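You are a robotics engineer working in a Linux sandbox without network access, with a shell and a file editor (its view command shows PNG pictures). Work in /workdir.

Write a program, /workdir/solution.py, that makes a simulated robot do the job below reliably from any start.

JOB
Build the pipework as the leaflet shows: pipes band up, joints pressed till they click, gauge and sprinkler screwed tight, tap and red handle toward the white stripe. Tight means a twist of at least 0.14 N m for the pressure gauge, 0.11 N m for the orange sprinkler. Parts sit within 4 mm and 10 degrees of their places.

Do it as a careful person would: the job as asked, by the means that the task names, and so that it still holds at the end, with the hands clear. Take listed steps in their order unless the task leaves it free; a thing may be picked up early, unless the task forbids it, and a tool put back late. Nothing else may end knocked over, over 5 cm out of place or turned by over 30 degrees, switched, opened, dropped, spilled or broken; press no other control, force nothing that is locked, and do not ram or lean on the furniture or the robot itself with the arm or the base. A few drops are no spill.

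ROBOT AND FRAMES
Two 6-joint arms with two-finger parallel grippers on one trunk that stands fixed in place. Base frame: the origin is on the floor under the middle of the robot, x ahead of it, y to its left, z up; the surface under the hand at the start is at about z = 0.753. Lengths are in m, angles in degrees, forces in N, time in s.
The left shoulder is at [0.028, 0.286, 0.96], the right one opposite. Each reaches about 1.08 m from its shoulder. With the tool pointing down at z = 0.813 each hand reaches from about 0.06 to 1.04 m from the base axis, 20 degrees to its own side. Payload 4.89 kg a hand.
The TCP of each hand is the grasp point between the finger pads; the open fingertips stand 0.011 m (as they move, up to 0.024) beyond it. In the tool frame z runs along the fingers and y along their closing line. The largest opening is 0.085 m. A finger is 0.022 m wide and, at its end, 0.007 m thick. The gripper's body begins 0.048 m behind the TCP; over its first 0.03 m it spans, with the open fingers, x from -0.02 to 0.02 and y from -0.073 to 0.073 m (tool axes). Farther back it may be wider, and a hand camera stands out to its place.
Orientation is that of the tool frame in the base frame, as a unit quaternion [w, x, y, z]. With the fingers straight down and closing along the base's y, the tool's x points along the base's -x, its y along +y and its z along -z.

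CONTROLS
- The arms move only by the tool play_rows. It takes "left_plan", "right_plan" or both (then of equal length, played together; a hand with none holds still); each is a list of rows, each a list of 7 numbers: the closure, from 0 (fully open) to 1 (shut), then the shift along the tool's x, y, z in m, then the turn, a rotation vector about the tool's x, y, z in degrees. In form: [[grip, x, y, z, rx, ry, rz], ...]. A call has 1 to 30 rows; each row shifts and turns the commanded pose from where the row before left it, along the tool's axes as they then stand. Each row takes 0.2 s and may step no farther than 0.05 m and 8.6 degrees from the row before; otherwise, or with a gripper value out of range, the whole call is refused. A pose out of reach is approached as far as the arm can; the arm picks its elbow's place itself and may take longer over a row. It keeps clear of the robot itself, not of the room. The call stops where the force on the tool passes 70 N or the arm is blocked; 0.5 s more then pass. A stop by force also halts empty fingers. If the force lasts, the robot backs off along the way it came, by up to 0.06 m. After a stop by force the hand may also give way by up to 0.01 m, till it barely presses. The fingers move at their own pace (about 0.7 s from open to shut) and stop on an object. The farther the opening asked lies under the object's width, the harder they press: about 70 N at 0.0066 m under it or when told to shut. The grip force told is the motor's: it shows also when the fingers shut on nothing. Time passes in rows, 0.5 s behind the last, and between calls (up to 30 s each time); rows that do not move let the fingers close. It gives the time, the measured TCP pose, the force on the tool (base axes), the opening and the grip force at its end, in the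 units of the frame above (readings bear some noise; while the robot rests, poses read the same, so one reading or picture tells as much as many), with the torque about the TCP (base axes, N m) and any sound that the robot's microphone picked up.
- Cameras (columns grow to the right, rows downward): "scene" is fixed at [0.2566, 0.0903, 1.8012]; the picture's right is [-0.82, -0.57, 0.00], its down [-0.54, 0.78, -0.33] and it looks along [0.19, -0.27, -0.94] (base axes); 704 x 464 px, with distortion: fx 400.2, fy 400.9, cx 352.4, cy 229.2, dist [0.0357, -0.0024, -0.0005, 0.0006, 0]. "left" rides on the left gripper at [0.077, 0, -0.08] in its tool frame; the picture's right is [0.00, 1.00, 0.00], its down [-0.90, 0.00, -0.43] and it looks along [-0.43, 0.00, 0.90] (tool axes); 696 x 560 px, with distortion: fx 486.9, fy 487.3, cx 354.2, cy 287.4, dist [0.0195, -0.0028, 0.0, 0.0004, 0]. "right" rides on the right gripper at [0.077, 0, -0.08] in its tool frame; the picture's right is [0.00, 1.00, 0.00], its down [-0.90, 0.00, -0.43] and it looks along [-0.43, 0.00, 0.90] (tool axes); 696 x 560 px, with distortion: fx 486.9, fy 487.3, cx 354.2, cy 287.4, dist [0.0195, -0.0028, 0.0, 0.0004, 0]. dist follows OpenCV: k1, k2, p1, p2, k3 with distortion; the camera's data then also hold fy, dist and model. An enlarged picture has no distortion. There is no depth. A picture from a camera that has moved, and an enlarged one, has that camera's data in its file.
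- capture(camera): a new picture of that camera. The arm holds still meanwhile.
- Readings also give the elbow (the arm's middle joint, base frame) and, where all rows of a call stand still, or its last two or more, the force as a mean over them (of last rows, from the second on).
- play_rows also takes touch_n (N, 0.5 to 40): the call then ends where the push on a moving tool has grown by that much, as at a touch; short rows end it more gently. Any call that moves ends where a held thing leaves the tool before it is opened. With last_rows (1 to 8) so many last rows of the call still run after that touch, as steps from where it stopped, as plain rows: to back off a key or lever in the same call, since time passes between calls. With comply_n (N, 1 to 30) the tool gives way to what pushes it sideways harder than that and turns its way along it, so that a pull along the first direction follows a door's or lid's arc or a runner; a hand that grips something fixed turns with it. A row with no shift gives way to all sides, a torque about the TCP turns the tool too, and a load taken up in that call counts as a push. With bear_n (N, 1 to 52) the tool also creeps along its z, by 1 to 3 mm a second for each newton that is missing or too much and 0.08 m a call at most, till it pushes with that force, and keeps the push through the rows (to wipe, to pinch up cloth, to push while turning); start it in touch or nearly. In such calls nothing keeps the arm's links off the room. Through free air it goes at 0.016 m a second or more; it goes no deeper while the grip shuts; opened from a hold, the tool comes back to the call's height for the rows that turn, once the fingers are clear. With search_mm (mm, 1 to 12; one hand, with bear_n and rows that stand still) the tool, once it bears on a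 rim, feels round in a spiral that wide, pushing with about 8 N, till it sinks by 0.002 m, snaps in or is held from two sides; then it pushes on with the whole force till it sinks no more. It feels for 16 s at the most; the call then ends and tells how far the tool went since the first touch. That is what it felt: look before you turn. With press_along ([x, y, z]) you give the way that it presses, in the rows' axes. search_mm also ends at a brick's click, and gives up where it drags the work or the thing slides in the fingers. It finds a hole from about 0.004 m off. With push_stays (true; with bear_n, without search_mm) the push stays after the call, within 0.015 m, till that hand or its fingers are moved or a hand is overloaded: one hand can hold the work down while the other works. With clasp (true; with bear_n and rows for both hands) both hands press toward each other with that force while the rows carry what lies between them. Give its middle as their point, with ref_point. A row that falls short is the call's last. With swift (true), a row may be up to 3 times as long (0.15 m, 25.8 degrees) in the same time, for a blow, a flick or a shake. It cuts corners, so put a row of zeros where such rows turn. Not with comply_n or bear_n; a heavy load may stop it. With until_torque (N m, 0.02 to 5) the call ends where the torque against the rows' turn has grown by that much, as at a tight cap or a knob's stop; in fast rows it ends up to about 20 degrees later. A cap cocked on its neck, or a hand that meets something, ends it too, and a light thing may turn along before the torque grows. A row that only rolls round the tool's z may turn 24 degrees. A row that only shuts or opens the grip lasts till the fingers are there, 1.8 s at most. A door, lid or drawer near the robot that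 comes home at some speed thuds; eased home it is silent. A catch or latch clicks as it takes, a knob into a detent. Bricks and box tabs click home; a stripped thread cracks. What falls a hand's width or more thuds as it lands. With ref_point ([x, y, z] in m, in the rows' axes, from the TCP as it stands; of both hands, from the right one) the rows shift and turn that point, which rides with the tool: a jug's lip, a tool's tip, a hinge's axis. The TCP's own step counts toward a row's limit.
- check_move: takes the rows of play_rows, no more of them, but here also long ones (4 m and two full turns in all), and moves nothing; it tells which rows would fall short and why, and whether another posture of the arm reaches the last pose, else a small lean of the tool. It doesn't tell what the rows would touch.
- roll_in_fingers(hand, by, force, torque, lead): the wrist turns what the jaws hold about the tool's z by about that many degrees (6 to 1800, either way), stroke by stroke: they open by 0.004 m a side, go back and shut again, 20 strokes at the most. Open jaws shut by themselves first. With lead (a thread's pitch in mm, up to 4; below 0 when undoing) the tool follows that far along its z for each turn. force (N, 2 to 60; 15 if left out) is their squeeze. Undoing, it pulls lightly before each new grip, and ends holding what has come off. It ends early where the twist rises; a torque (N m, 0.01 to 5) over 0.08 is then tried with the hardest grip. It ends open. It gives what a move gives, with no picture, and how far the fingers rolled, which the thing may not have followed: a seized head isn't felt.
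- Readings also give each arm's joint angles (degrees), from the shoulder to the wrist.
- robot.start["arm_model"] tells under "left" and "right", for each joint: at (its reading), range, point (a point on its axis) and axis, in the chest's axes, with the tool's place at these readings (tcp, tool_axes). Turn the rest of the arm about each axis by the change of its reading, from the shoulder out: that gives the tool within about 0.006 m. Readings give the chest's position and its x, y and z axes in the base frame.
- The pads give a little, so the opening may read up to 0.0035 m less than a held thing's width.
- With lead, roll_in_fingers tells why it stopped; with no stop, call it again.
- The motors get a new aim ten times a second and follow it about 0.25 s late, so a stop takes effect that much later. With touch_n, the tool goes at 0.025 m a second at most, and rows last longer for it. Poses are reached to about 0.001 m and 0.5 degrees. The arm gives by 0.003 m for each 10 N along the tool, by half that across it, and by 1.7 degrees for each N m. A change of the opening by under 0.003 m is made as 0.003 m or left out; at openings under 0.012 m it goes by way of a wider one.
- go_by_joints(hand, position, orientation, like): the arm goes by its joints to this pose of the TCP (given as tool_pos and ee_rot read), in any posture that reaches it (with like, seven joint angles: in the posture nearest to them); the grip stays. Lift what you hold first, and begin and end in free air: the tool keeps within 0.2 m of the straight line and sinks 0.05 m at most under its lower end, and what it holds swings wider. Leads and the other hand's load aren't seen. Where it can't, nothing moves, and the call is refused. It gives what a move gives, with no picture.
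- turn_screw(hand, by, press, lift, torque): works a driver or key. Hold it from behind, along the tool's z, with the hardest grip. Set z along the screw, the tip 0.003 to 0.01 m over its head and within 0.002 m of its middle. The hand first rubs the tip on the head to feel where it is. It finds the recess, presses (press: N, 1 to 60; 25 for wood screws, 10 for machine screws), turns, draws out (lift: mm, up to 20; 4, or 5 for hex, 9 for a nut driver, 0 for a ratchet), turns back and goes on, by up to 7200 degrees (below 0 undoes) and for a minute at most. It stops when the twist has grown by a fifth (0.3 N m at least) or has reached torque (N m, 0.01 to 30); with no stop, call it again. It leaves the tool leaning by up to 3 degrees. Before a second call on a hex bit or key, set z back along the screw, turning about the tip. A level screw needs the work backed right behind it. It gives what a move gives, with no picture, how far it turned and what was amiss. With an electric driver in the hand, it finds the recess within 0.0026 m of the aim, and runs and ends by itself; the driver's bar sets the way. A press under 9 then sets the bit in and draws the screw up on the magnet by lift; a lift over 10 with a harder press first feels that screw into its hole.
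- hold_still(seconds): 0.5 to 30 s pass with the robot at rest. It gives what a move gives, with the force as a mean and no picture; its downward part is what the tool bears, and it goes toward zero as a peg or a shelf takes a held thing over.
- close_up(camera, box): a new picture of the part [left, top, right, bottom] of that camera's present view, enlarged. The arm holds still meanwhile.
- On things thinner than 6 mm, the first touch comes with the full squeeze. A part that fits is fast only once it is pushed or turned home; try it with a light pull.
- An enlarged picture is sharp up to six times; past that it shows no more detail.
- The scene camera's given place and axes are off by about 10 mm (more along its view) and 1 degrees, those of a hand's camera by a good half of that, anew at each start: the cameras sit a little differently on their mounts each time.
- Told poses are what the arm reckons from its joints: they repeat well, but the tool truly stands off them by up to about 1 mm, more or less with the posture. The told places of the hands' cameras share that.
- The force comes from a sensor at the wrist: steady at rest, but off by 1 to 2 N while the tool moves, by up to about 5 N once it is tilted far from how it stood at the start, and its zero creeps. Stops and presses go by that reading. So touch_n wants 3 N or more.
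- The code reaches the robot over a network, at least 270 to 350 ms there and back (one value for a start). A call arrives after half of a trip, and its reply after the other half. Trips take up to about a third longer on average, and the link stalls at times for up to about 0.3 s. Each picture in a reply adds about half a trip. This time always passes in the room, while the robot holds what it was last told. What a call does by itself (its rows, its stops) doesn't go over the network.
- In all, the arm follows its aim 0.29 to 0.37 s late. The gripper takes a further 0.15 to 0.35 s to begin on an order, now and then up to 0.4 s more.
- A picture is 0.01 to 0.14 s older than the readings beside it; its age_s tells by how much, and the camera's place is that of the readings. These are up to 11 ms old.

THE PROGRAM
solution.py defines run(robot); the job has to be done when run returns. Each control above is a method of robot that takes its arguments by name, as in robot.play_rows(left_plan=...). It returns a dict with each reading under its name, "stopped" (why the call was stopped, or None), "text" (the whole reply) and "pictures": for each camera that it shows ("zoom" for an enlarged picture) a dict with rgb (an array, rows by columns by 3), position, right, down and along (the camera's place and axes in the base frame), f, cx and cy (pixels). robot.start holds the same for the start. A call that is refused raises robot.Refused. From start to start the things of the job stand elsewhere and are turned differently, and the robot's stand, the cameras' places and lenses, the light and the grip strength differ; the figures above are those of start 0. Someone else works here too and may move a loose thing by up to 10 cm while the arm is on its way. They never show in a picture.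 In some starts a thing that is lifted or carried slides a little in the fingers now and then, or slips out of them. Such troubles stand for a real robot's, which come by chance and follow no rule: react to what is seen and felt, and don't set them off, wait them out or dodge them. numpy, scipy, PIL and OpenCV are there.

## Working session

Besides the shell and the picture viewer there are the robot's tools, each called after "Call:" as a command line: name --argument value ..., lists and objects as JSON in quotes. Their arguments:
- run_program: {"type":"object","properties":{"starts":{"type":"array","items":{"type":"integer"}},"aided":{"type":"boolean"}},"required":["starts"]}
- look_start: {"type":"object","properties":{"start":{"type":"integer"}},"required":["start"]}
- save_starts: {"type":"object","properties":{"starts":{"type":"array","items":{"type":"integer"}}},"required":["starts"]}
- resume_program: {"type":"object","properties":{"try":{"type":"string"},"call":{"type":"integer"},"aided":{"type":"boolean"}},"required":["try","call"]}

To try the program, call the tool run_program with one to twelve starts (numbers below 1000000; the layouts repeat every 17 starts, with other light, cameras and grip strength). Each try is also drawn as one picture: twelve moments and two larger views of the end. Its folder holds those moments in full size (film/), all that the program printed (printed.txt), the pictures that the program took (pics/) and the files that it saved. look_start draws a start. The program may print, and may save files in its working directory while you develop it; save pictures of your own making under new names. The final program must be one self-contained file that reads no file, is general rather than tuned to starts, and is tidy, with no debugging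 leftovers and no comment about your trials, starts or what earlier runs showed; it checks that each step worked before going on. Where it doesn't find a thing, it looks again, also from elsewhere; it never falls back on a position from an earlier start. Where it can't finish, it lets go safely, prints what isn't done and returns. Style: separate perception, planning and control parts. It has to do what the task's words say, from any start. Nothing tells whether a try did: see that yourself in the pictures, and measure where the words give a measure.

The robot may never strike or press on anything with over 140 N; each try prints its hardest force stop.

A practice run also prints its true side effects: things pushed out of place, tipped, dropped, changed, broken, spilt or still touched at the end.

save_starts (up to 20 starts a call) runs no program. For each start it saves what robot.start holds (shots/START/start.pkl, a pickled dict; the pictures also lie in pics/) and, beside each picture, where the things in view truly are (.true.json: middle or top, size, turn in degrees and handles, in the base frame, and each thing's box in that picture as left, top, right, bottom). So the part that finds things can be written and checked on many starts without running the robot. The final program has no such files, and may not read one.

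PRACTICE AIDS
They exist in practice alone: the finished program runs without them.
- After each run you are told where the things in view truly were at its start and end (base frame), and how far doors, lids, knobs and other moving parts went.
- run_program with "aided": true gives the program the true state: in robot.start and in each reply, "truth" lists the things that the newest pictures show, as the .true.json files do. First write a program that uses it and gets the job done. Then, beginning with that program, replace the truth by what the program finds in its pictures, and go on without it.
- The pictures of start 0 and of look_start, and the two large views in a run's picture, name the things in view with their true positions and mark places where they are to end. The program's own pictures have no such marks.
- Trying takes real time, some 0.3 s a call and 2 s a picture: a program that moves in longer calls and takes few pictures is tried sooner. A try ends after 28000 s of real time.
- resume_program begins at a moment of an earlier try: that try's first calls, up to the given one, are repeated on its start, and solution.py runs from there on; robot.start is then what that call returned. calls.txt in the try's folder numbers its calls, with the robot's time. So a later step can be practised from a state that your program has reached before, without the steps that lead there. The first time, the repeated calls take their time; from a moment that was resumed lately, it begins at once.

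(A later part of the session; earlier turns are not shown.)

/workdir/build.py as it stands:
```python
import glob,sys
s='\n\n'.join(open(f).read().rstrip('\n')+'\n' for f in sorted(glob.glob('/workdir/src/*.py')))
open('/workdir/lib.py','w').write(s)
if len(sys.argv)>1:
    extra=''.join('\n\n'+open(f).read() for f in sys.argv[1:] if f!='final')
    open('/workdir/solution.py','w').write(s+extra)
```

```bash
cd /workdir && ls && wc -l src/* && export OMP_NUM_THREADS=1 && python3 build.py dev.py && python3 smoke.py | tail -20
```

```text
base.py
build.py
cal.pkl
cal6r.pkl
col.pkl
data.py
dev.py
exp.py
gt.pkl
ih.py
lg
lib.py
lk.py
meas.py
mont.py
pics
q1.py
r1.py
r2.py
r3.py
r4.py
r5.py
r6.py
r7.py
r8.py
r9.py
refine.py
runs
shots
smoke.py
solution.py
src
start0
sub.py
t1.py
t10.py
t11.py
t2.py
t3.py
t4.py
t5.py
t6.py
t7.py
t8.py
t9.py
tools_show.py
tw
v
   293 src/10_geometry.py
   137 src/20_parts.py
   117 src/25_body.py
   193 src/30_vision.py
   212 src/35_search.py
   222 src/40_world.py
   404 src/50_planning.py
   212 src/60_arm.py
   102 src/65_scout.py
   288 src/70_job.py
  2180 totallimit reached, no crash
```

```bash
cd /workdir && cat src/70_job.py src/65_scout.py
```

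```text
# ======================================================================================
# Control: handling the parts
# ======================================================================================

TWIST_MARGIN = 1.6


class Fitter:
    """The skills: picking a part up, putting it down, and joining it to its base."""

    def __init__(self, rig):
        self.rig, self.world = rig, rig.world

    def approach(self, arm, name, relative, opening, stiffness=RESTING):
        """Bring the open hand down around a part, to a pose given in the part's frame."""
        before = self.world[name]
        pose = plumb(before) @ relative
        fingertips = apply(pose, hand_hull(round(opening / MM)))[:, 2].min()
        height = max(before.points[:, 2].max() + 12 * MM - fingertips, 20 * MM)
        arm.want_opening(opening)
        self.rig.travel(arm, raised(pose, height))
        seen = self.world.confirm(name, [arm.look()], stiffness)
        if seen is False or np.linalg.norm(self.world[name].middle - before.middle) > 6 * MM:
            raise Setback(f"the {name} is not where it was")
        pose = plumb(self.world[name]) @ relative
        arm.move(raised(pose, height - 6 * MM))
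        arm.tare()
        if arm.feel(pose[:3, 3] - arm.aim[:3, 3], 6):
            if arm.position[2] - pose[2, 3] > 2.5 * MM:
                raise Setback(f"the fingers met something on their way to the {name}")
            arm.ease_off()
            arm.rise(1.5 * MM)

    def pick(self, arm, grasp):
        name = grasp.part.name
        self.approach(arm, name, inverse(grasp.hold), grasp.opening)
        arm.set_opening(0)
        if not -4 * MM < arm.opening - grasp.width < 2.5 * MM:
            arm.set_opening(grasp.opening)
            raise Setback(f"the fingers did not close on the {name} as planned")
        arm.grasp = replace(grasp, hold=inverse(arm.pose) @ plumb(self.world[name]), width=arm.opening)
        self.world.take(name)
        arm.rise(28 * MM)

    def drag(self, arm, part, pose, way):
        """Move a hemmed-in part into the open with the shut fingertips, from behind it or on its back."""
        arm.want_opening(0)
        self.rig.travel(arm, raised(pose, 30 * MM))
        arm.tare()
        if arm.feel(-30 * MM * Z, 3.5, step=1.5 * MM):
            arm.bear(5, -Z, [shift(share * DRAG * way) @ arm.aim for share in np.linspace(0, 1, 15)])
        else:
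            arm.feel(DRAG * way, 5, step=2.5 * MM)
        arm.ease_off()
        self.world.doubtful.add(part.name)
        arm.rise(20 * MM)

    def check_hold(self, arm):
        """See how the held part sits in the fingers, and give the view."""
        view = arm.look()
        view.load = []
        held = find_in_hand(arm.held, view)
        if held is None:
            self.world.doubtful.add(arm.held.name)
            raise Setback(f"it is not clear how the {arm.held.name} sits in the fingers")
        arm.grasp = replace(arm.grasp, hold=inverse(arm.pose) @ held.pose)
        view.load = [arm.held]
        return view

    def carry(self, arm, pose):
        """Bring the held part to a pose, even if it shifts in the fingers, and give a view from there."""
        for _ in range(3):
            self.rig.travel(arm, arm.grasp.tool(pose))
            view = self.check_hold(arm)
            distance, angle = gap(arm.pose, arm.grasp.tool(pose))
            if distance < 6 * MM and angle < 4:
                break
            if self.rig.planner(arm).clearance(arm.grasp.tool(raised(pose, -HOVER)), arm.grasp.width) == 0:
                raise Setback(f"the {arm.grasp.part.name} has shifted in the fingers")
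        return view

    def set_down(self, arm, pose):
        if arm.held.name in self.world.doubtful:
            self.rig.travel(arm, arm.grasp.tool(raised(pose, 2 * HOVER)))
        else:
            self.carry(arm, raised(pose, HOVER))
            arm.move(arm.grasp.tool(raised(pose, 6 * MM)), stride=0.01)
        arm.tare()
        arm.feel((pose[2, 3] - arm.held.pose[2, 3] - 4 * MM) * Z, 3.5, step=1.2 * MM)
        thing = arm.release()
        self.world.put(thing.at(shift(flat(thing.middle - thing.at(pose).middle)) @ pose))
        self.world.laid.append((thing.name, thing.middle))
        if angle_between(pose[:3, 2], Z) > 10 or thing.shape is VALVE:
            self.world.doubtful.add(thing.name)
        arm.rise(30 * MM)

    def put_on(self, arm, spin):
        """Start the held part on its base; press it home or give it its first quarter turn."""
        part, world = arm.grasp.part, self.world
        view = self.carry(arm, raised(world[part.base].pose @ part.rim @ spin, HOVER))
        base = world.sight_base(part, view)
        if base is None:
            raise Setback(f"the {part.base} is not where it was")
        rim = base.pose @ part.rim @ spin
        down = -rim[:3, 2]

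        def depth():
            return (arm.held.pose[:3, 3] - rim[:3, 3]) @ down

        arm.move(arm.grasp.tool(raised(rim, 5 * MM)), stride=0.01)
        arm.tare()
        arm.clicked = False
        home = arm.grasp.tool(rim @ place(0, 0, -part.depth - 1))
        arm.feel(home[:3, 3] - arm.aim[:3, 3], 5 if part.twist else 10, step=3 * MM)
        if depth() < 3 * MM:
            arm.ease_off()
            arm.bear(10 if part.twist else 20, down, [arm.aim] * 4, search_mm=4)
        if depth() < 2 * MM:
            raise Setback(f"the {part.name} did not find its way onto the {part.base}")
        if part.twist:
            arm.ease_off()
            foot = arm.held.pose[:3, 3]
            arm.bear(6, down, [turn_about(foot, down, angle) @ arm.aim for angle in range(8, 128, 8)])
        else:
            arm.press(down, part.depth * MM - depth())
        world.put(part.at(shift(min(depth(), part.depth * MM) * down) @ rim))
        arm.release()
        arm.rise(world[part.name].points[:, 2].max() + 35 * MM - arm.position[2])
        if arm.clicked and not part.twist:
            self.verify(arm, part)

    def push_home(self, arm, part):
        """Press a started part home with the fingertips on its top."""
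        radii, heights = np.hypot(*part.shape.points[:, :2].T), part.shape.points[:, 2]
        top = heights[radii < 15 * MM].max()
        opening = 12 * MM if radii[np.abs(heights - top) < 0.5 * MM].min() > 11 * MM else 0.0
        seat = self.world.seat(part)
        home = self.rig.planner(arm, part.name).square_on(seat, top, opening)
        if home is None:
            raise Setback(f"there is no room to press the {part.name}")
        arm.want_opening(opening)
        self.rig.travel(arm, raised(home, (part.depth + 6) * MM))
        arm.tare()
        arm.clicked = False
        arm.feel(-(part.depth + 8) * MM * Z, 10)
        arm.press(-seat[:3, 2], arm.position[2] - home[2, 3] + 2 * MM)
        proud = arm.position[2] - home[2, 3]
        arm.rise(15 * MM)
        arm.set_opening(FULL_OPENING)
        if not arm.clicked and proud > 1.5 * MM:
            raise Setback(f"the {part.name} does not go home")
        self.verify(arm, part)

    def tighten(self, arm, part):
        """Screw a started part down until it is tight."""
        opening = 2 * np.hypot(*part.shape.points[:, :2].T).max() + 10 * MM
        above = self.world.misfit(part, self.world[part.name])[1]
        pose = self.rig.planner(arm, part.name).square_on(self.world.seat(part), part.tip_height * MM, opening, STROKE)
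        if pose is None:
            raise Setback(f"there is no room to turn the {part.name}")
        self.world.put(part.at(raised(self.world.seat(part), above)))
        self.approach(arm, part.name, inverse(self.world.seat(part)) @ pose, opening, SEATED)
        arm.run_down()
        arm.tare()
        arm.set_opening(0)
        tight = arm.wring(TWIST_MARGIN * part.twist)
        arm.set_opening(opening)
        self.world.put(part.at(self.world.seat(part)))
        arm.rise(part.shape.height + (12 - part.tip_height) * MM)
        if not tight:
            raise Setback(f"the {part.name} is not tight yet")
        self.verify(arm, part)

    def verify(self, arm, part):
        """See that a part that has just been fastened sits where the leaflet has it."""
        self.world.fastened.add(part.name)
        if not self.world.confirm(part.name, [arm.look()], SEATED):
            raise Setback(f"the {part.name} is not to be seen on the {part.base}")
        if not self.world.is_home(part):
            raise Setback(f"the {part.name} does not sit right")
        self.world.build(part)


# ======================================================================================
# Control: the job
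# ======================================================================================


class Job:
    """Works through the leaflet, choosing each move from what is known at that moment."""

    def __init__(self, robot):
        self.world = World()
        self.rig = Rig(robot, self.world)
        self.scout, self.fitter = Scout(self.rig), Fitter(self.rig)

    def do(self):
        self.scout.survey()
        for step in STEPS:
            for move in itertools.count():
                pending = [part for part in step if part not in self.world.built]
                if not pending:
                    break
                if move > 24 + 12 * len(step):
                    raise Hopeless(f"the {pending[0].name} could not be built in")
                try:
                    self.advance(pending)
                except Setback as setback:
                    print(f"Trying afresh: {setback}.")
                    self.recover()

    def advance(self, pending):
        """Make one move toward building in one of some parts."""
        world, rig = self.world, self.rig
        if rig.active.grasp:
            return self.deliver(rig.active)
        for part in pending:
            if part.name not in world:
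                return self.scout.search(part)
            if world.is_started(part) and part.name in world.doubtful:
                return self.scout.examine(part)
            if world.is_started(part):
                return world.build(part) if world.is_home(part) else self.finish(part)
        for tactic, rank, part in itertools.product(
                (Planner.direct_grasp, Planner.staging_grasp, Planner.dragging), (0, 1), pending):
            arm = rig.arms_by_nearness(world[part.name].middle)[rank]
            plan = tactic(rig.planner(arm, part.name), part)
            if plan and part.name in world.doubtful:
                return self.scout.examine(part, arm)
            if plan:
                return self.fitter.pick(arm, plan) if isinstance(plan, Grasp) else self.fitter.drag(arm, part, *plan)
        for part in pending:
            world.forget(part.name)
        raise Setback(f"there is no way to take the {pending[0].name}")

    def deliver(self, arm):
        """Build in the held part, or else put it down so that it can be taken in a better way."""
        planner, unsure = self.rig.planner(arm), arm.held.name in self.world.doubtful
        spin = None if unsure else planner.mounting(arm.grasp)
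        if spin is not None:
            return self.fitter.put_on(arm, spin)
        pose = planner.unloading(arm.grasp) if unsure else planner.staging(arm.grasp)
        if pose is None:
            raise Setback(f"there is no room to put down the {arm.grasp.part.name}")
        return self.fitter.set_down(arm, pose)

    def finish(self, part):
        arm = self.rig.active
        if not arm.linkage.reaches(self.world[part.name].middle + 3 * HOVER * Z):
            arm = self.rig.partner(arm)
        return self.fitter.tighten(arm, part) if part.twist else self.fitter.push_home(arm, part)

    def recover(self):
        """Back off after a setback and see how things stand."""
        arm = self.rig.active
        for part in PARTS:
            if not (arm.grasp and arm.grasp.part is part):
                self.world.last_seen.setdefault(part.name, arm.position)
        with contextlib.suppress(Setback):
            arm.ease_off()
            arm.rise(30 * MM)
            self.scout.take_stock(arm.position, arm)

    def withdraw(self):
        """Put down what is still held, and take both hands away from the work."""
        arm = self.rig.active
        with contextlib.suppress(Setback):
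            pose = self.rig.planner(arm).staging(arm.grasp) if arm.grasp else None
            if pose is not None:
                self.fitter.set_down(arm, pose)
        with contextlib.suppress(Setback):
            if arm.grasp:
                arm.feel((self.world.table - arm.position[2]) * Z, 4)
                arm.release()
        for arm in (arm, self.rig.partner(arm)):
            with contextlib.suppress(Setback):
                self.rig.park(arm)


def run(robot):
    job = Job(robot)
    try:
        job.do()
    except (Setback, Hopeless, robot.Refused) as reason:
        print(f"Stopping: {reason}.")
    job.withdraw()
    missing = [part.name for part in PARTS if part not in job.world.built]
    print(f"Not built in: {', '.join(missing)}." if missing else "The pipework is built.")
# ======================================================================================
# Control: looking for things
# ======================================================================================

# Points of the table that the left and the right hand look at first, and if need be next.
SURVEYS = [([(0.6, 0.4), (0.6, 0.15)], [(0.55, -0.25), (0.6, -0.05)]),
           ([(0.52, 0.48), (0.7, 0.25)], [(0.68, -0.22), (0.5, 0.0)])]


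class Scout:
    """Carries the cameras to where they show what has to be known."""

    def __init__(self, rig):
        self.rig, self.world = rig, rig.world

    def survey(self):
        """Find the header and the boards, calibrate both cameras on them, and find the parts."""
        for targets in SURVEYS:
            try:
                guesses = self.overview(targets)
                self.settle_in(self.rig.right, "fittings board", guesses)
                self.settle_in(self.rig.left, "pipe board", {**guesses, "header": [self.world["header"]]})
                return
            except Setback as setback:
                print(f"Looking again: {setback}.")
        raise Setback("the header and the boards were not found")

    def overview(self, targets):
        """Rough guesses of where each fixture is."""
        views, guesses = [], {}
        for arm, points in zip((self.rig.left, self.rig.right), targets):
            own = self.rig.look_from(arm, [looking_at(np.r_[point, TABLE_HEIGHT], 0.55, 0, 16) for point in points])
            arm.mount.balance(own)
            views += own
        self.world.things.clear()
        for name in FIXTURES:
            guesses[name] = self.world.guess_fixture(name, views)
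            self.world.put(guesses[name][0])
        self.world.set_bounds()
        return guesses

    def find_fixture(self, arm, guesses):
        """Check guesses of a fixture's place from above, and give the view that shows it."""
        for guess in guesses:
            for view in self.rig.look_around(arm, guess.middle, 0.42, 1, pitches=(CAMERA_PITCH, 10)):
                if self.world.find_fixture(guess, view):
                    return view
        raise Setback(f"the {guesses[0].name} was not found")

    def settle_in(self, arm, board, guesses):
        """Calibrate an arm's camera on the header and a board, and find that board's parts."""
        rig, world = self.rig, self.world
        views = [self.find_fixture(arm, guesses["header"])]
        views += rig.look_around(arm, world["header"].middle, 0.3, 3, pitches=(-5, 8))
        board_views = [self.find_fixture(arm, guesses[board])]
        centre = world[board].middle - 0.03 * X
        board_views += rig.look_around(arm, centre, 0.37, 2, pitches=(0, 10))
        for thing in calibrate([world["header"], world[board]], views + board_views):
            if best_of([thing], views + board_views)[0] < PLAUSIBLE:
                raise Setback(f"the views of the {thing.name} do not agree")
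            world.put(thing)
        if board == "fittings board":
            world.orient_board(board, board_views)
            world.set_bounds(board_views)
        world.last_seen.update({part.name: centre for part in PARTS if part.board == board})
        world.review(board_views, centre, 0.23)

    def take_stock(self, centre, arm, reach=0.2):
        """Look afresh at all that is around a place, and give the views."""
        centre = np.r_[centre[:2], self.world.table + 0.04]
        views = self.rig.look_around(arm, centre, 0.36, 3, pitches=(5, 15))
        for name in FIXTURES:
            fixture = self.world[name]
            if fixture.distance(centre[None])[0] < 0.07 and not self.world.follow_fixture(name, views):
                self.world.follow_fixture(name, self.rig.look_around(arm, fixture.middle, 0.42, 3, pitches=(15, 5)))
        self.world.review(views, centre, reach)
        return views

    def search(self, part):
        """Look for a missing part where it was last seen, and then all along the table."""
        world, last = self.world, self.world.last_seen[part.name]
        ends = world["pipe board"].middle, world["fittings board"].middle
        row = [ends[0] + share * (ends[1] - ends[0]) + ahead * X
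               for share in (-0.25, 0.25, 0.7, 1.15) for ahead in (-0.06, 0.14)]
        for centre in [last] + sorted(row, key=lambda point: np.linalg.norm(point - last)):
            world.last_seen[part.name] = centre
            views = self.take_stock(centre, self.rig.arms_by_nearness(centre)[0])
            for reach in (0.12, 0.26):
                if part.name in world or world.find_loose(part, views, centre, reach, PLAUSIBLE):
                    self.examine(part)
                if part.name in world:
                    return
        raise Hopeless(f"the {part.name} is nowhere to be seen")

    def examine(self, part, arm=None):
        """Make sure from close by how a loose part rests."""
        centre = self.world[part.name].middle
        views = self.rig.look_around(arm or self.rig.arms_by_nearness(centre)[0], centre, 0.21, 3, name=part.name)
        self.world.review(views, centre, 0.09)
        if part.name in self.world:
            self.world.find_loose(part, views, self.world[part.name].middle, 0.02)
        self.world.doubtful.discard(part.name)
```

```bash
cd /workdir && cat src/60_arm.py src/40_world.py
```

```text
# ======================================================================================
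# Control: the arms
# ======================================================================================

HARDEST_PRESS = 62


class Setback(Exception):
    """A step did not work as planned; it may work when tried afresh."""


class Hopeless(Exception):
    """The job cannot be finished."""


class Arm:
    """Moves one hand, and keeps its latest readings, the pose it was last told and what it holds."""

    GIVE = np.array([0.13, 0.13, 0.41]) * MM

    def __init__(self, robot, side):
        self.robot, self.side, self.mount = robot, side, Mount()
        self.linkage = Linkage(robot.start["arm_model"][side], np.array(robot.start["chest position"]))
        self.closure, self.grasp, self.clicked, self.zero = 0.0, None, False, np.zeros((2, 3))
        self.read(robot.start)
        self.aim = self.pose

    def read(self, reply):
        side = self.side
        rotation = Rotation.from_quat(np.roll(reply[f"{side}_ee_rot"], -1)).as_matrix()
        self.pose = frame(rotation, reply[f"{side}_tool_pos"])
        self.opening = reply[f"{side}_width"]
        self.force, self.torque = np.array([reply[f"{side}_force"], reply[f"{side}_wrist_torque"]]) - self.zero
        self.stopped = reply["stopped"] or ""
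        self.clicked |= bool(re.search("snap|click", str(reply.get("heard", ""))))

    @property
    def position(self):
        return self.pose[:3, 3]

    @property
    def held(self):
        return self.grasp.part.at(self.pose @ self.grasp.hold)

    @property
    def riders(self):
        """Points around the hand and what it holds, in the tool frame."""
        hand = hand_hull(round(max(self.opening, (1 - self.closure) * FULL_OPENING) / MM))
        return np.r_[hand, apply(self.grasp.hold, self.grasp.part.shape.hull)] if self.grasp else hand

    def play(self, poses, **options):
        """Send the hand through the poses, a row each. False if that was cut short."""
        for first in range(0, len(poses), 30):
            rows = []
            for pose in poses[first:first + 30]:
                step = inverse(self.aim) @ pose
                rows.append([self.closure, *step[:3, 3].tolist(), *rotation_vector(step).tolist()])
                self.aim = pose
            self.read(self.robot.play_rows(**{f"{self.side}_plan": rows}, **options))
            if self.stopped:
                self.aim = self.pose
                break
        if self.grasp and ("left the tool" in self.stopped or self.opening < self.grasp.width / 2):
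            name, self.grasp = self.grasp.part.name, None
            raise Setback(f"the {name} slipped out of the fingers")
        return not self.stopped

    def glide(self, start, end, stride):
        """Row poses from start to end that speed up and slow down gently."""
        swing_angle = angle_between(start[:3, 2], end[:3, 2])
        angle = abs(self.linkage.roll(end) - self.linkage.roll(start)) + swing_angle
        for count in itertools.count(max(1, int(angle / 30))):
            time = np.arange(1, count + 1) / count
            poses = self.linkage.between(start, end, time - 0.06 * np.sin(2 * np.pi * time))
            steps = np.array([gap(a, b) for a, b in zip([start] + poses, poses)])
            if (steps.max(0) <= (stride, 8.4)).all():
                return poses

    def move(self, *targets, stride=0.048):
        """Go through free air by way of some poses, and take out what the arm lags at the end."""
        for _ in range(2):
            poses = [pose for start, end in zip((self.aim, *targets), targets)
                     for pose in self.glide(start, end, stride) + [end]]
            if not self.play(poses):
                raise Setback(f"the {self.side} hand was stopped: {self.stopped}")
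            distance, angle = gap(self.pose, self.aim)
            if distance < 1.5 * MM and angle < 1:
                self.aim, = self.linkage.between(self.aim, self.pose, [0.4])
                return
            self.aim, targets = self.pose, targets[-1:]
        if distance > 8 * MM or angle > 3:
            raise Setback(f"the {self.side} hand fell short")

    def rise(self, height):
        self.move(raised(self.aim, height), stride=0.014)

    def tare(self):
        self.zero = self.zero + (self.force, self.torque)
        self.force, self.torque = np.zeros((2, 3))

    def feel(self, way, force, step=5 * MM):
        """Shift the hand until it meets that much resistance. True if it did."""
        count = max(1, int(np.ceil(np.linalg.norm(way) / step)))
        return not self.play([shift(way * (k + 1) / count) @ self.aim for k in range(count)], touch_n=force)

    def bear(self, force, direction, poses, **options):
        """Push in a direction with a steady force through some rows."""
        self.play(poses, bear_n=force, press_along=(direction @ self.aim[:3, :3]).tolist(), **options)
        self.aim = self.pose

    def load(self, push):
        """Tension the arm, like a spring, so that the hand pushes with about that force."""
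        give = self.GIVE * ((push + self.force) @ self.pose[:3, :3])
        self.play([self.aim @ shift(share * give) for share in (0.4, 0.8, 1, 1)])

    def ease_off(self):
        """Give way until the hand no longer presses on anything."""
        for _ in range(3):
            if np.linalg.norm(self.force) > 5:
                self.load(np.zeros(3))
        if gap(self.pose, self.aim)[0] > 2 * MM:
            self.aim = self.pose

    def press(self, direction, room):
        """Push harder and harder until a joint clicks, or until the hand has gone farther than it should."""
        start = self.position
        for _ in range(8):
            if self.clicked or (self.position - start) @ direction > room + 3 * MM:
                break
            self.load(direction * np.clip(11 - self.force @ direction, 24, HARDEST_PRESS))
        self.ease_off()

    def want_opening(self, opening):
        self.closure = float(np.clip(1 - opening / FULL_OPENING, 0, 1))

    def set_opening(self, opening):
        self.want_opening(opening)
        self.play([self.aim] * 2)

    def release(self):
        """Let go of the held part, and give it as it then sits."""
        self.ease_off()
        thing, opening, self.grasp = self.held, self.grasp.opening, None
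        self.set_opening(opening)
        return thing

    def run_down(self):
        """Spin what is between the fingers down its thread until it begins to bind, and turn back empty."""
        start = self.aim
        for _ in range(2):
            self.read(self.robot.roll_in_fingers(hand=self.side, by=1800, force=10, torque=0.06, lead=1.8))
            if self.stopped:
                break
        self.aim = self.pose
        self.want_opening(self.opening)
        self.move(frame(start[:3, :3], self.position))

    def wring(self, torque):
        """Turn what is gripped by small steps. True once it has clearly taken that torque."""
        twists = [0.0]
        while len(twists) < 30 and (len(twists) < 6 or twists[-1] > 0.04):
            self.play([self.aim @ turn(Z, angle) for angle in (1, 2)])
            twists.append(-self.torque @ self.pose[:3, 2])
            if np.mean(twists[-2:]) > torque:
                return True
        return False

    def look(self):
        picture = self.robot.capture(camera=self.side)["pictures"][self.side]
        return View(picture, self.mount, self.pose, self.opening, [self.held] if self.grasp else [])


class Rig:
    """Both arms, moved along planned paths with the idle one out of the way."""

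    def __init__(self, robot, world):
        self.world, self.left, self.right = world, Arm(robot, "left"), Arm(robot, "right")
        self.active = self.left

    def partner(self, arm):
        return self.right if arm is self.left else self.left

    def arms_by_nearness(self, point):
        return sorted((self.left, self.right), key=lambda arm: np.linalg.norm(arm.linkage.root - point))

    def planner(self, arm, without=None):
        return Planner(self.world, arm.linkage, self.partner(arm).linkage, arm.pose, without)

    def go(self, arm, goal):
        self.active = arm
        arm.move(*self.planner(arm).route(goal, arm.riders))

    def park(self, arm):
        goal = parking(arm.linkage, self.world.bounds)
        if gap(arm.pose, goal)[0] > 0.015:
            self.go(arm, goal)

    def travel(self, arm, goal):
        self.park(self.partner(arm))
        self.go(arm, goal)

    def look_from(self, arm, poses):
        views = []
        for pose in poses:
            self.travel(arm, pose)
            if not arm.grasp and arm.closure > 0:
                arm.set_opening(FULL_OPENING)
            views.append(arm.look())
        return views

    def look_around(self, arm, target, distance, count, **options):
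        return self.look_from(arm, self.planner(arm).viewpoints(target, distance, count, **options))
# ======================================================================================
# Perception: what is known of the things on the table
# ======================================================================================

TABLE_HEIGHT = 0.753
PLAUSIBLE, CONVINCING, CLEAR_EDGES = 0.2, 0.28, 0.7
RESTING, SEATED = leeway(4, 0.05, 0.3, 8), leeway(0.3, 4, 0.3, 8)
SLIDING, ANCHORED = leeway(8, 0.001, 0.001, 8), leeway(1, 0.001, 0.001, 1)
PINCHED = np.diag(np.r_[np.array([0.03, 0.3, 1]) * MM, np.radians([0.1, 1.5, 3])] ** -2)


class World:
    """The things found so far, the parts that are built in, and planes that the arms stay behind."""

    def __init__(self):
        self.things, self.last_seen, self.built = {}, {}, []
        self.doubtful = set()  # parts whose pose wants a closer look
        self.laid = []  # where parts were put down before, by name
        self.fastened = set()  # parts that were heard to click or felt to be tight
        self.table, self.bounds = TABLE_HEIGHT, [(-0.53 * Y, -Y)]

    def __getitem__(self, name):
        return self.things[name]

    def __contains__(self, name):
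        return name in self.things

    def put(self, thing):
        self.things[thing.name], self.last_seen[thing.name] = thing, thing.middle
        if thing.name == "header":
            self.table = thing.pose[2, 3]
            for part in self.built:
                self.put(part.at(self.seat(part)))

    def build(self, part):
        self.built.append(part)
        self.put(part.at(self.seat(part)))

    def forget(self, name):
        self.things.pop(name, None)

    def take(self, name):
        """Note that a part is in a hand, and so nowhere on the table."""
        del self.things[name], self.last_seen[name]
        self.fastened.discard(name)

    def others(self, name=None):
        return [thing for thing in self.things.values() if thing.name != name]

    def seat(self, part):
        return self[part.base].pose @ part.seat

    def misfit(self, part, thing):
        """How far a part is beside and above its seat, and by what angle it is off."""
        offset = inverse(self.seat(part)) @ thing.pose
        angle = angle_between(offset[:3, 2], Z) if part.shape.round else gap(offset, np.eye(4))[1]
        return np.hypot(*offset[:2, 3]), offset[2, 3], angle

    def is_started(self, part):
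        """Whether a part already sits on its base, home or not."""
        beside, above, angle = self.misfit(part, self[part.name])
        return beside < 4 * MM and -4 * MM < above < part.depth * MM and angle < 9

    def is_home(self, part):
        """Whether a part has clicked or come tight, and is seen where the leaflet has it."""
        return part.name in self.fastened and self.is_started(part) and self.misfit(part, self[part.name])[1] < 4 * MM

    def free_holders(self, part):
        """The set places where a part could be: on its board, or on its base."""
        poses = [self[part.board].pose @ holder for holder in part.holders]
        if part.base in ("header", *(other.name for other in self.built)):
            poses += [raised(self.seat(part), above * MM) for above in (0, 3, 6)]
        feet = np.array([other.pose[:3, 3] for other in self.others(part.name)])
        return [pose for pose in poses if np.linalg.norm(feet - pose[:3, 3], axis=1).min() > 15 * MM]

    def resting_spots(self, part, centre, reach):
        """Places around a centre where a part could rest."""
        table = grid(np.r_[centre[:2], self.table], reach, grain(part.shape))
        decks = [(self[name], table + height * Z) for name, height in DECKS.items()]
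        spots = np.concatenate([table] + [level[deck.distance(level) < 4 * MM] for deck, level in decks])
        for other in self.others(part.name):
            spots = spots[other.distance(spots + 8 * MM * Z) > 0]
        edge, outward = self.bounds[0]
        return spots[(edge - spots) @ outward > 0.03]

    def guess_fixture(self, name, views):
        """The likeliest few places of a fixture in wide views of the table."""
        shape = FIXTURES[name]
        spots = grid(np.array([0.62, 0, self.table]), (0.3, 0.7), grain(shape))
        return scan(Thing(name, shape, np.eye(4)), spins(shape), spots, views, self.others(name), count=3)

    def find_fixture(self, guess, view):
        """Look for a fixture near a guess in one view from above."""
        spots = grid(np.r_[guess.pose[:2, 3], self.table], 0.13, grain(guess.shape))
        poses = [found.pose for found in scan(guess, spins(guess.shape), spots, [view], count=3)]
        score, best = best_of([sight(guess.at(pose), view) for pose in poses + [poses[0] @ turn(Z, 90)]], [view])
        if score > CONVINCING:
            self.put(best)
        return score > CONVINCING

    def orient_board(self, name, views):
        """A board looks the same from both ends; the parts in its holders tell which way it lies."""
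        def stocked(board):
            return sum(best_of([fit(part.at(board.pose @ holder), views, [board]) for holder in part.holders],
                               views, [board])[0] for part in PARTS if part.board == name)
        self.put(max((self[name].at(self[name].pose @ turn(Z, angle)) for angle in (0, 180)), key=stocked))

    def set_bounds(self, views=()):
        """Keep off the wall at the table's right edge, and off the leaflet and the wall at the back."""
        board = self["fittings board"].pose[:3, 3]
        right = unit(flat(board - self["pipe board"].pose[:3, 3]))
        clarity, *side = find_table_edge(views, board, right) if views else (0,)
        back = np.cross(Z, right)
        foot = board + back * max(0.19, ((self["header"].points - board) @ back).max() + 0.02)
        self.bounds = [side if clarity > 0.4 else (board + 0.29 * right, right),
                       (foot, unit(back - 0.466 * Z)), (foot + 0.18 * back, back)]

    def confirm(self, name, views, stiffness=FREE):
        """Refit a known thing. True if the views bear it out, False if not, None if it is out of sight."""
        others = self.others(name)
        thing = fit(self[name], views, others, stiffness)
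        score = agreement(thing, views, others, trust=0.45)
        if score is None:
            return None
        if score > PLAUSIBLE:
            self.put(thing)
        return score > PLAUSIBLE

    def follow_fixture(self, name, views):
        """Refit a fixture, and look around its place if it has been pushed or turned. False if that fails."""
        if self.confirm(name, views, SLIDING) is not False:
            return True
        fixture = self[name]
        turns = [rotation for rotation in spins(fixture.shape) if gap(rotation, fixture.pose)[1] < 50]
        guesses = scan(fixture, turns, grid(fixture.pose[:3, 3], 0.11, grain(fixture.shape)), views, count=5)
        score, best = best_of([fit(guess.at(raised(guess.pose, (fixture.middle - guess.middle)[2])),
                                   views, (), SLIDING, WIDE) for guess in guesses], views)
        if score > PLAUSIBLE:
            self.put(best)
        return score > PLAUSIBLE and self.confirm(name, views, SLIDING)

    def sight_base(self, part, view):
        """What a held part goes on, as one view shows it; None if the pipework is not where it was."""
        if self.confirm("header", [view], ANCHORED) is False:
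            return None
        base = self[part.base]
        seen = fit(base, [view], self.others(part.base), ANCHORED, FINE)
        return seen if gap(base.pose, seen.pose)[0] < 2 * MM else base

    def find_in_holders(self, part, views):
        others = self.others(part.name)
        score, best = best_of([fit(part.at(pose), views, others, RESTING) for pose in self.free_holders(part)],
                              views, others)
        if score > PLAUSIBLE:
            self.put(best)
            if score < CONVINCING or self[part.board].distance(best.pose[None, :3, 3])[0] > 5 * MM:
                self.doubtful.add(part.name)
        return score > PLAUSIBLE

    def find_loose(self, part, views, centre, reach, least=CONVINCING):
        """Look for a part around a centre, however it rests. It counts only if two views show it."""
        def shows(view, thing):
            return view.contains(view.project(thing.points)).mean() > 0.9 and len(view.outline(thing, others)) > 30

        others, spots = self.others(part.name), self.resting_spots(part, centre, reach)
        before = self.things.pop(part.name, None)
        guesses = [before] if before else []
        if views and len(spots):
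            guesses += scan(part.at(np.eye(4)), resting_turns(part.shape), spots, views, others, count=8)
        fitted = [fit(guess, views, others) for guess in guesses]
        score, best = best_of([thing for thing in fitted if sum(shows(view, thing) for view in views) > 1],
                              views, others)
        if score > least:
            best = fit(best, views, others, FREE, FINE)
            self.put(orient_valve(best, views, before or best) if part.shape is VALVE else best)
            self.doubtful.add(part.name)
        return score > least

    def review(self, views, centre, reach):
        """Check the loose parts around a centre, and look for those that should be there but are not."""
        near = [part for part in PARTS if part not in self.built and part.name in self.last_seen
                and np.linalg.norm(flat(self.last_seen[part.name] - centre)) < reach]
        for part in near:
            if part.name in self and self.confirm(part.name, views) is False:
                self.forget(part.name)
        for part in [part for part in near if part.name not in self and not self.find_in_holders(part, views)]:
            self.find_loose(part, views, centre, reach)


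def orient_valve(valve, views, before):
    """The valve's ends look alike but for a black disc at the bottom of its upper bore.
    While it lies, that does not show, and it is taken to point as it did before."""
    ways = valve, valve.at(valve.pose @ place(0, 0, 62) @ turn(Y, 180))
    upright, capsized = sorted(ways, key=lambda way: -way.axis[2])
    ring, levels = Lathe.ring(1, 0.3), []
    for circles in ([(2, 44), (4, 44), (6, 44), (7.5, 44)], [(10, 48), (10, 52), (10, 56)]):
        points = apply(upright.pose, np.concatenate([radius * ring + height * Z for radius, height in circles]) * MM)
        levels.append(np.concatenate([
            hue_of(sample(view.tone, view.project(points)[None])[0])[view.sees(points, [upright]), 2]
            for view in views]))
    bottom, wall = levels
    if min(len(bottom), len(wall)) < 25:
        return max(ways, key=lambda way: way.axis @ before.axis)
    return upright if np.median(wall) - np.median(bottom) > 0.5 else capsized


def find_in_hand(expected, view):
    """Where a held part is, given where it was; None if the view does not show it there."""
    points, tip = apply(inverse(view.tool), expected.points), fingertip_reach(view.opening_mm * MM)
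    points = points[(np.abs(points[:, 0]) < 11 * MM) & (points[:, 2] < tip)]
    pads = apply(view.tool, points[np.abs(points[:, 1]) > np.abs(points[:, 1]).max() - 2 * MM].mean(0) * (1, 0, 1))
    at_pads = np.kron(np.eye(2), view.tool[:3, :3].T)
    at_pads[:3, 3:] = np.cross(pads - expected.middle, view.tool[:3, :3].T)
    stiffness, hinge = at_pads.T @ PINCHED @ at_pads, view.tool[:3, 1]
    slips = [shift(-drop * MM * Z) @ turn_about(pads, hinge, angle)
             for drop, angle in ((0, 0), (7, 0), (14, 0), (0, -12), (0, 12), (0, -28), (0, 28))]
    fitted = [fit(expected.at(slip @ expected.pose), [view], (), stiffness) for slip in slips]
    unmoved = agreement(fitted[0], [view], trust=1) or CLEAR_EDGES
    score, best = best_of(fitted, [view], trust=1)
    if max(score, unmoved) < CLEAR_EDGES / 2:
        return None
    return fit(best if score > 1.13 * unmoved else fitted[0], [view], (), stiffness, FINE)
```

```bash
cd /workdir && cat smoke.py dev.py build.py; export OMP_NUM_THREADS=1; python3 smoke.py | tail -5
```

```text
# offline smoke test: kinematic robot, pictures replayed from a run (nearest tool pose). usage: smoke.py [run] [start] [maxcalls]
import sys,os,pickle,glob,numpy as np
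from PIL import Image
sys.path.insert(0,'/workdir')
import solution as S
from scipy.spatial.transform import Rotation
run,st,N=(sys.argv[1:]+['015_start2','2','70'][len(sys.argv)-1:])
d='/workdir/runs/'+run;L=pickle.load(open(d+'/looks.pkl','rb'));F=sorted(f for f in glob.glob(d+'/pics/*.png') if '/000_' not in f)
class R:
    class Refused(Exception): pass
    start=pickle.load(open(f'/workdir/shots/{st}/start.pkl','rb'));n=0
    def __init__(s): s.r=dict(s.start);s.used=set()
    def P(s,k): return S.frame(Rotation.from_quat(np.roll(s.r[k+'_ee_rot'],-1)).as_matrix(),s.r[k+'_tool_pos'])
    def play_rows(s,**k):
        s.n+=1
        if s.n>int(N): raise SystemExit('limit reached, no crash')
        sd='left' if 'left_plan' in k else 'right';P=s.P(sd);assert 0<len(k[sd+'_plan'])<=30
        for r in k[sd+'_plan']:
            assert np.linalg.norm(r[1:4])<=.05 and np.linalg.norm(r[4:])<=8.6
            P=P@S.frame(Rotation.from_rotvec(r[4:],degrees=True).as_matrix(),r[1:4])
        s.r.update({sd+'_tool_pos':P[:3,3],sd+'_ee_rot':np.roll(Rotation.from_matrix(P[:3,:3]).as_quat(),1),sd+'_width':max(.085*(1-r[0]),.0215),'heard':'snap' if 'bear_n' in k else ''})
        return s.r
    def capture(s,camera):
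        P=s.P(camera);k=min((k for k,e in enumerate(L) if e['side']==camera),key=lambda k:np.dot(S.gap(P,L[k]['tool']),(1,.002))+abs(L[k]['w']-s.r[camera+'_width']))
        return {**s.r,'truth':list(L[k]['T'].values()),'pictures':{camera:{**L[k]['pic'],'rgb':np.array(Image.open(F[k]).convert('RGB'))}}}
os.makedirs('/tmp/smoke',exist_ok=True);os.chdir('/tmp/smoke');S.run(R())
# ---- development add-on: logging only
import pickle, sys, time, traceback
_run = run
_N={'red pipe':'red-banded pipe','blue pipe':'blue-banded pipe','green pipe':'green-banded pipe','black pipe':'black-banded pipe','yellow pipe':'yellow-banded pipe','riser':'thin riser pipe','valve':'white stop valve','tap':'elbow tap','gauge':'pressure gauge','cap':'pipe end cap','socket':'threaded socket','reducer':'white reducer','sprinkler':'orange sprinkler','header':'pipe header'}
class _S: t=0; n=0; T={}; looks=[]; job=None; f=None; score=None
def _log(*a): print(f'{_S.n:3d} {_S.t:5.0f}',*a,file=_S.f,flush=True)
def _f(v,k=1,d=1): return '['+' '.join(f'{x*k:.{d}f}' for x in v)+']'
def _p6(E): return _f(np.r_[E[:3,3]/MM,rotation_vector(E)])
def _desc(t):
    s=f'{_f(t.middle,1e3)} t{angle_between(t.axis,Z):.0f}'
    q=_S.T.get(_N.get(t.name,t.name))
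    if q: s+=f' err{_f(t.middle-q["centre"],1e3)} T{q["tilt"]}'
    return s
class _Robot:
    def __init__(s,r): s.r=r; s.start=r.start; s.Refused=r.Refused
    def __getattr__(s,name):
        def call(**k):
            try: r=getattr(s.r,name)(**k)
            except s.Refused as e: _log('REFUSED',name,e); raise
            _S.n+=1;_S.t=r.get('t',_S.t)
            if name=='capture':
                _S.T={t['name']:t for t in r.get('truth',[])};a=getattr(_S.job.rig,k['camera'])
                _S.looks.append(dict(n=_S.n,side=a.side,pic={x:y for x,y in r['pictures'][a.side].items() if x!='rgb'},tool=a.pose,w=a.opening,err=a.mount.error,hue=a.mount.table_hue,things={n:t.pose for n,t in _S.job.world.things.items()},built=[p.name for p in _S.job.world.built],bounds=_S.job.world.bounds,held=a.grasp and (a.grasp.part.name,a.grasp.hold),T=_S.T))
                pickle.dump(_S.looks,open('looks.pkl','wb'))
                return r
            sd=k.get('hand') or ('left' if 'left_plan' in k else 'right');a=getattr(_S.job.rig,sd)
            o={x:y for x,y in k.items() if 'plan' not in x and x not in('press_along','hand')}
            _log('   .',sd[0],len(k.get(sd+'_plan',[])),o or '',_f(r[sd+'_tool_pos'],1e3),f'j6 {r[sd+"_joint angles"][6]:.0f} w{r[sd+"_width"]*1e3:.1f}','F',_f(np.array(r[sd+'_force'])-a.zero[0],1,0),'T',_f(r[sd+'_wrist_torque'],1,2),r['stopped'] or '',r.get('heard',''),'OUT OF REACH' if 'reach' in r['text'] else '', r['text'][:600].replace('\n',' | ') if name!='play_rows' else '')
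            return r
        return call
def _wrap(cls,name,before=None,after=None):
    f=getattr(cls,name)
    def g(self,*a,**k):
        if before: _log(name,before(self,*a,**k))
        r=f(self,*a,**k)
        if after: _log(' ',name,after(r,self,*a,**k))
        return r
    setattr(cls,name,g)
_ag=agreement
def agreement(*a,**k):
    _S.score=_ag(*a,**k);return _S.score
_bo=best_of
def best_of(*a,**k):
    r=_bo(*a,**k);_S.score=r[0];return r
def _w(r,w,n): return f'{n} {r} {_S.score or 0:.2f} '+(_desc(w[n]) if n in w else '')
_wrap(World,'confirm',after=lambda r,w,n,*a,**k:_w(r,w,n))
_wrap(World,'find_in_holders',after=lambda r,w,p,*a:_w(r,w,p.name))
_wrap(World,'find_loose',after=lambda r,w,p,*a:_w(r,w,p.name))
_wrap(World,'find_fixture',after=lambda r,w,g,*a:_w(r,w,g.name))
_wrap(World,'set_bounds',after=lambda r,w,*a:f'{_f(w.bounds[0][0],1e3,0)} {heading(w.bounds[0][1]):.0f} d{np.linalg.norm(w.bounds[0][0]-w["fittings board"].pose[:3,3]):.3f}')
_wrap(World,'sight_base',after=lambda r,w,p,*a:r and _p6(inverse(w[p.base].pose)@r.pose))
_wrap(World,'build',before=lambda w,p:f'{p.name} misfit {_f(np.array(w.misfit(p,w[p.name]))*[1e3,1e3,1])}')
_wrap(Scout,'settle_in',after=lambda r,s,a,*x:f'{a.side} mount {_p6(a.mount.error)} header {_desc(s.world["header"])} {heading(s.world["header"].pose[:3,0]):.1f}')
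for _n in ('examine','search'): _wrap(Scout,_n,before=lambda s,p,*a:p.name)
_wrap(Scout,'take_stock',before=lambda s,c,*a:_f(c,1e3,0))
_wrap(Fitter,'pick',before=lambda s,a,g:f'{g.part.name} {a.side} merit {g.merit:.1f} slant {g.slant:.0f} w {g.width*1e3:.1f} open {g.opening*1e3:.0f}')
_wrap(Fitter,'set_down',before=lambda s,a,p:f'{a.grasp.part.name} {_f(p[:3,3],1e3)} t{angle_between(p[:3,2],Z):.0f}')
_wrap(Fitter,'put_on',before=lambda s,a,p:f'{a.grasp.part.name} home tcp z {a.grasp.tool(s.world.seat(a.grasp.part))[2,3]*1e3:.1f}')
for _n in ('drag','tighten','push_home'): _wrap(Fitter,_n,before=lambda s,a,p,*x:f'{p.name} {a.side}')
_fih=find_in_hand
def find_in_hand(e,v):
    r=_fih(e,v);R=v.tool[:3,:3]
    _log('  in hand',e.name,f'{_S.score:.2f}',r and f'mid{_f((r.middle-e.middle)@R,1e3)} foot{_f((r.pose[:3,3]-e.pose[:3,3])@R,1e3)} rot{_f(rotation_vector(r.pose@inverse(e.pose))@R)} {_desc(r)}');return r
_wrap(Job,'recover',before=lambda j:'SETBACK '+str(sys.exc_info()[1]))
_init=Job.__init__
def _i(s,r): _S.job=s;_init(s,r)
Job.__init__=_i
def run(robot):
    _S.f=open('log.txt','w')
    try: _run(_Robot(robot))
    except Exception: _log(traceback.format_exc()); print('CRASH',traceback.format_exc()[-300:])
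    _log('end cpu',time.process_time())
import glob,sys
s='\n\n'.join(open(f).read().rstrip('\n')+'\n' for f in sorted(glob.glob('/workdir/src/*.py')))
open('/workdir/lib.py','w').write(s)
if len(sys.argv)>1:
    extra=''.join('\n\n'+open(f).read() for f in sys.argv[1:] if f!='final')
    open('/workdir/solution.py','w').write(s+extra)limit reached, no crash
```

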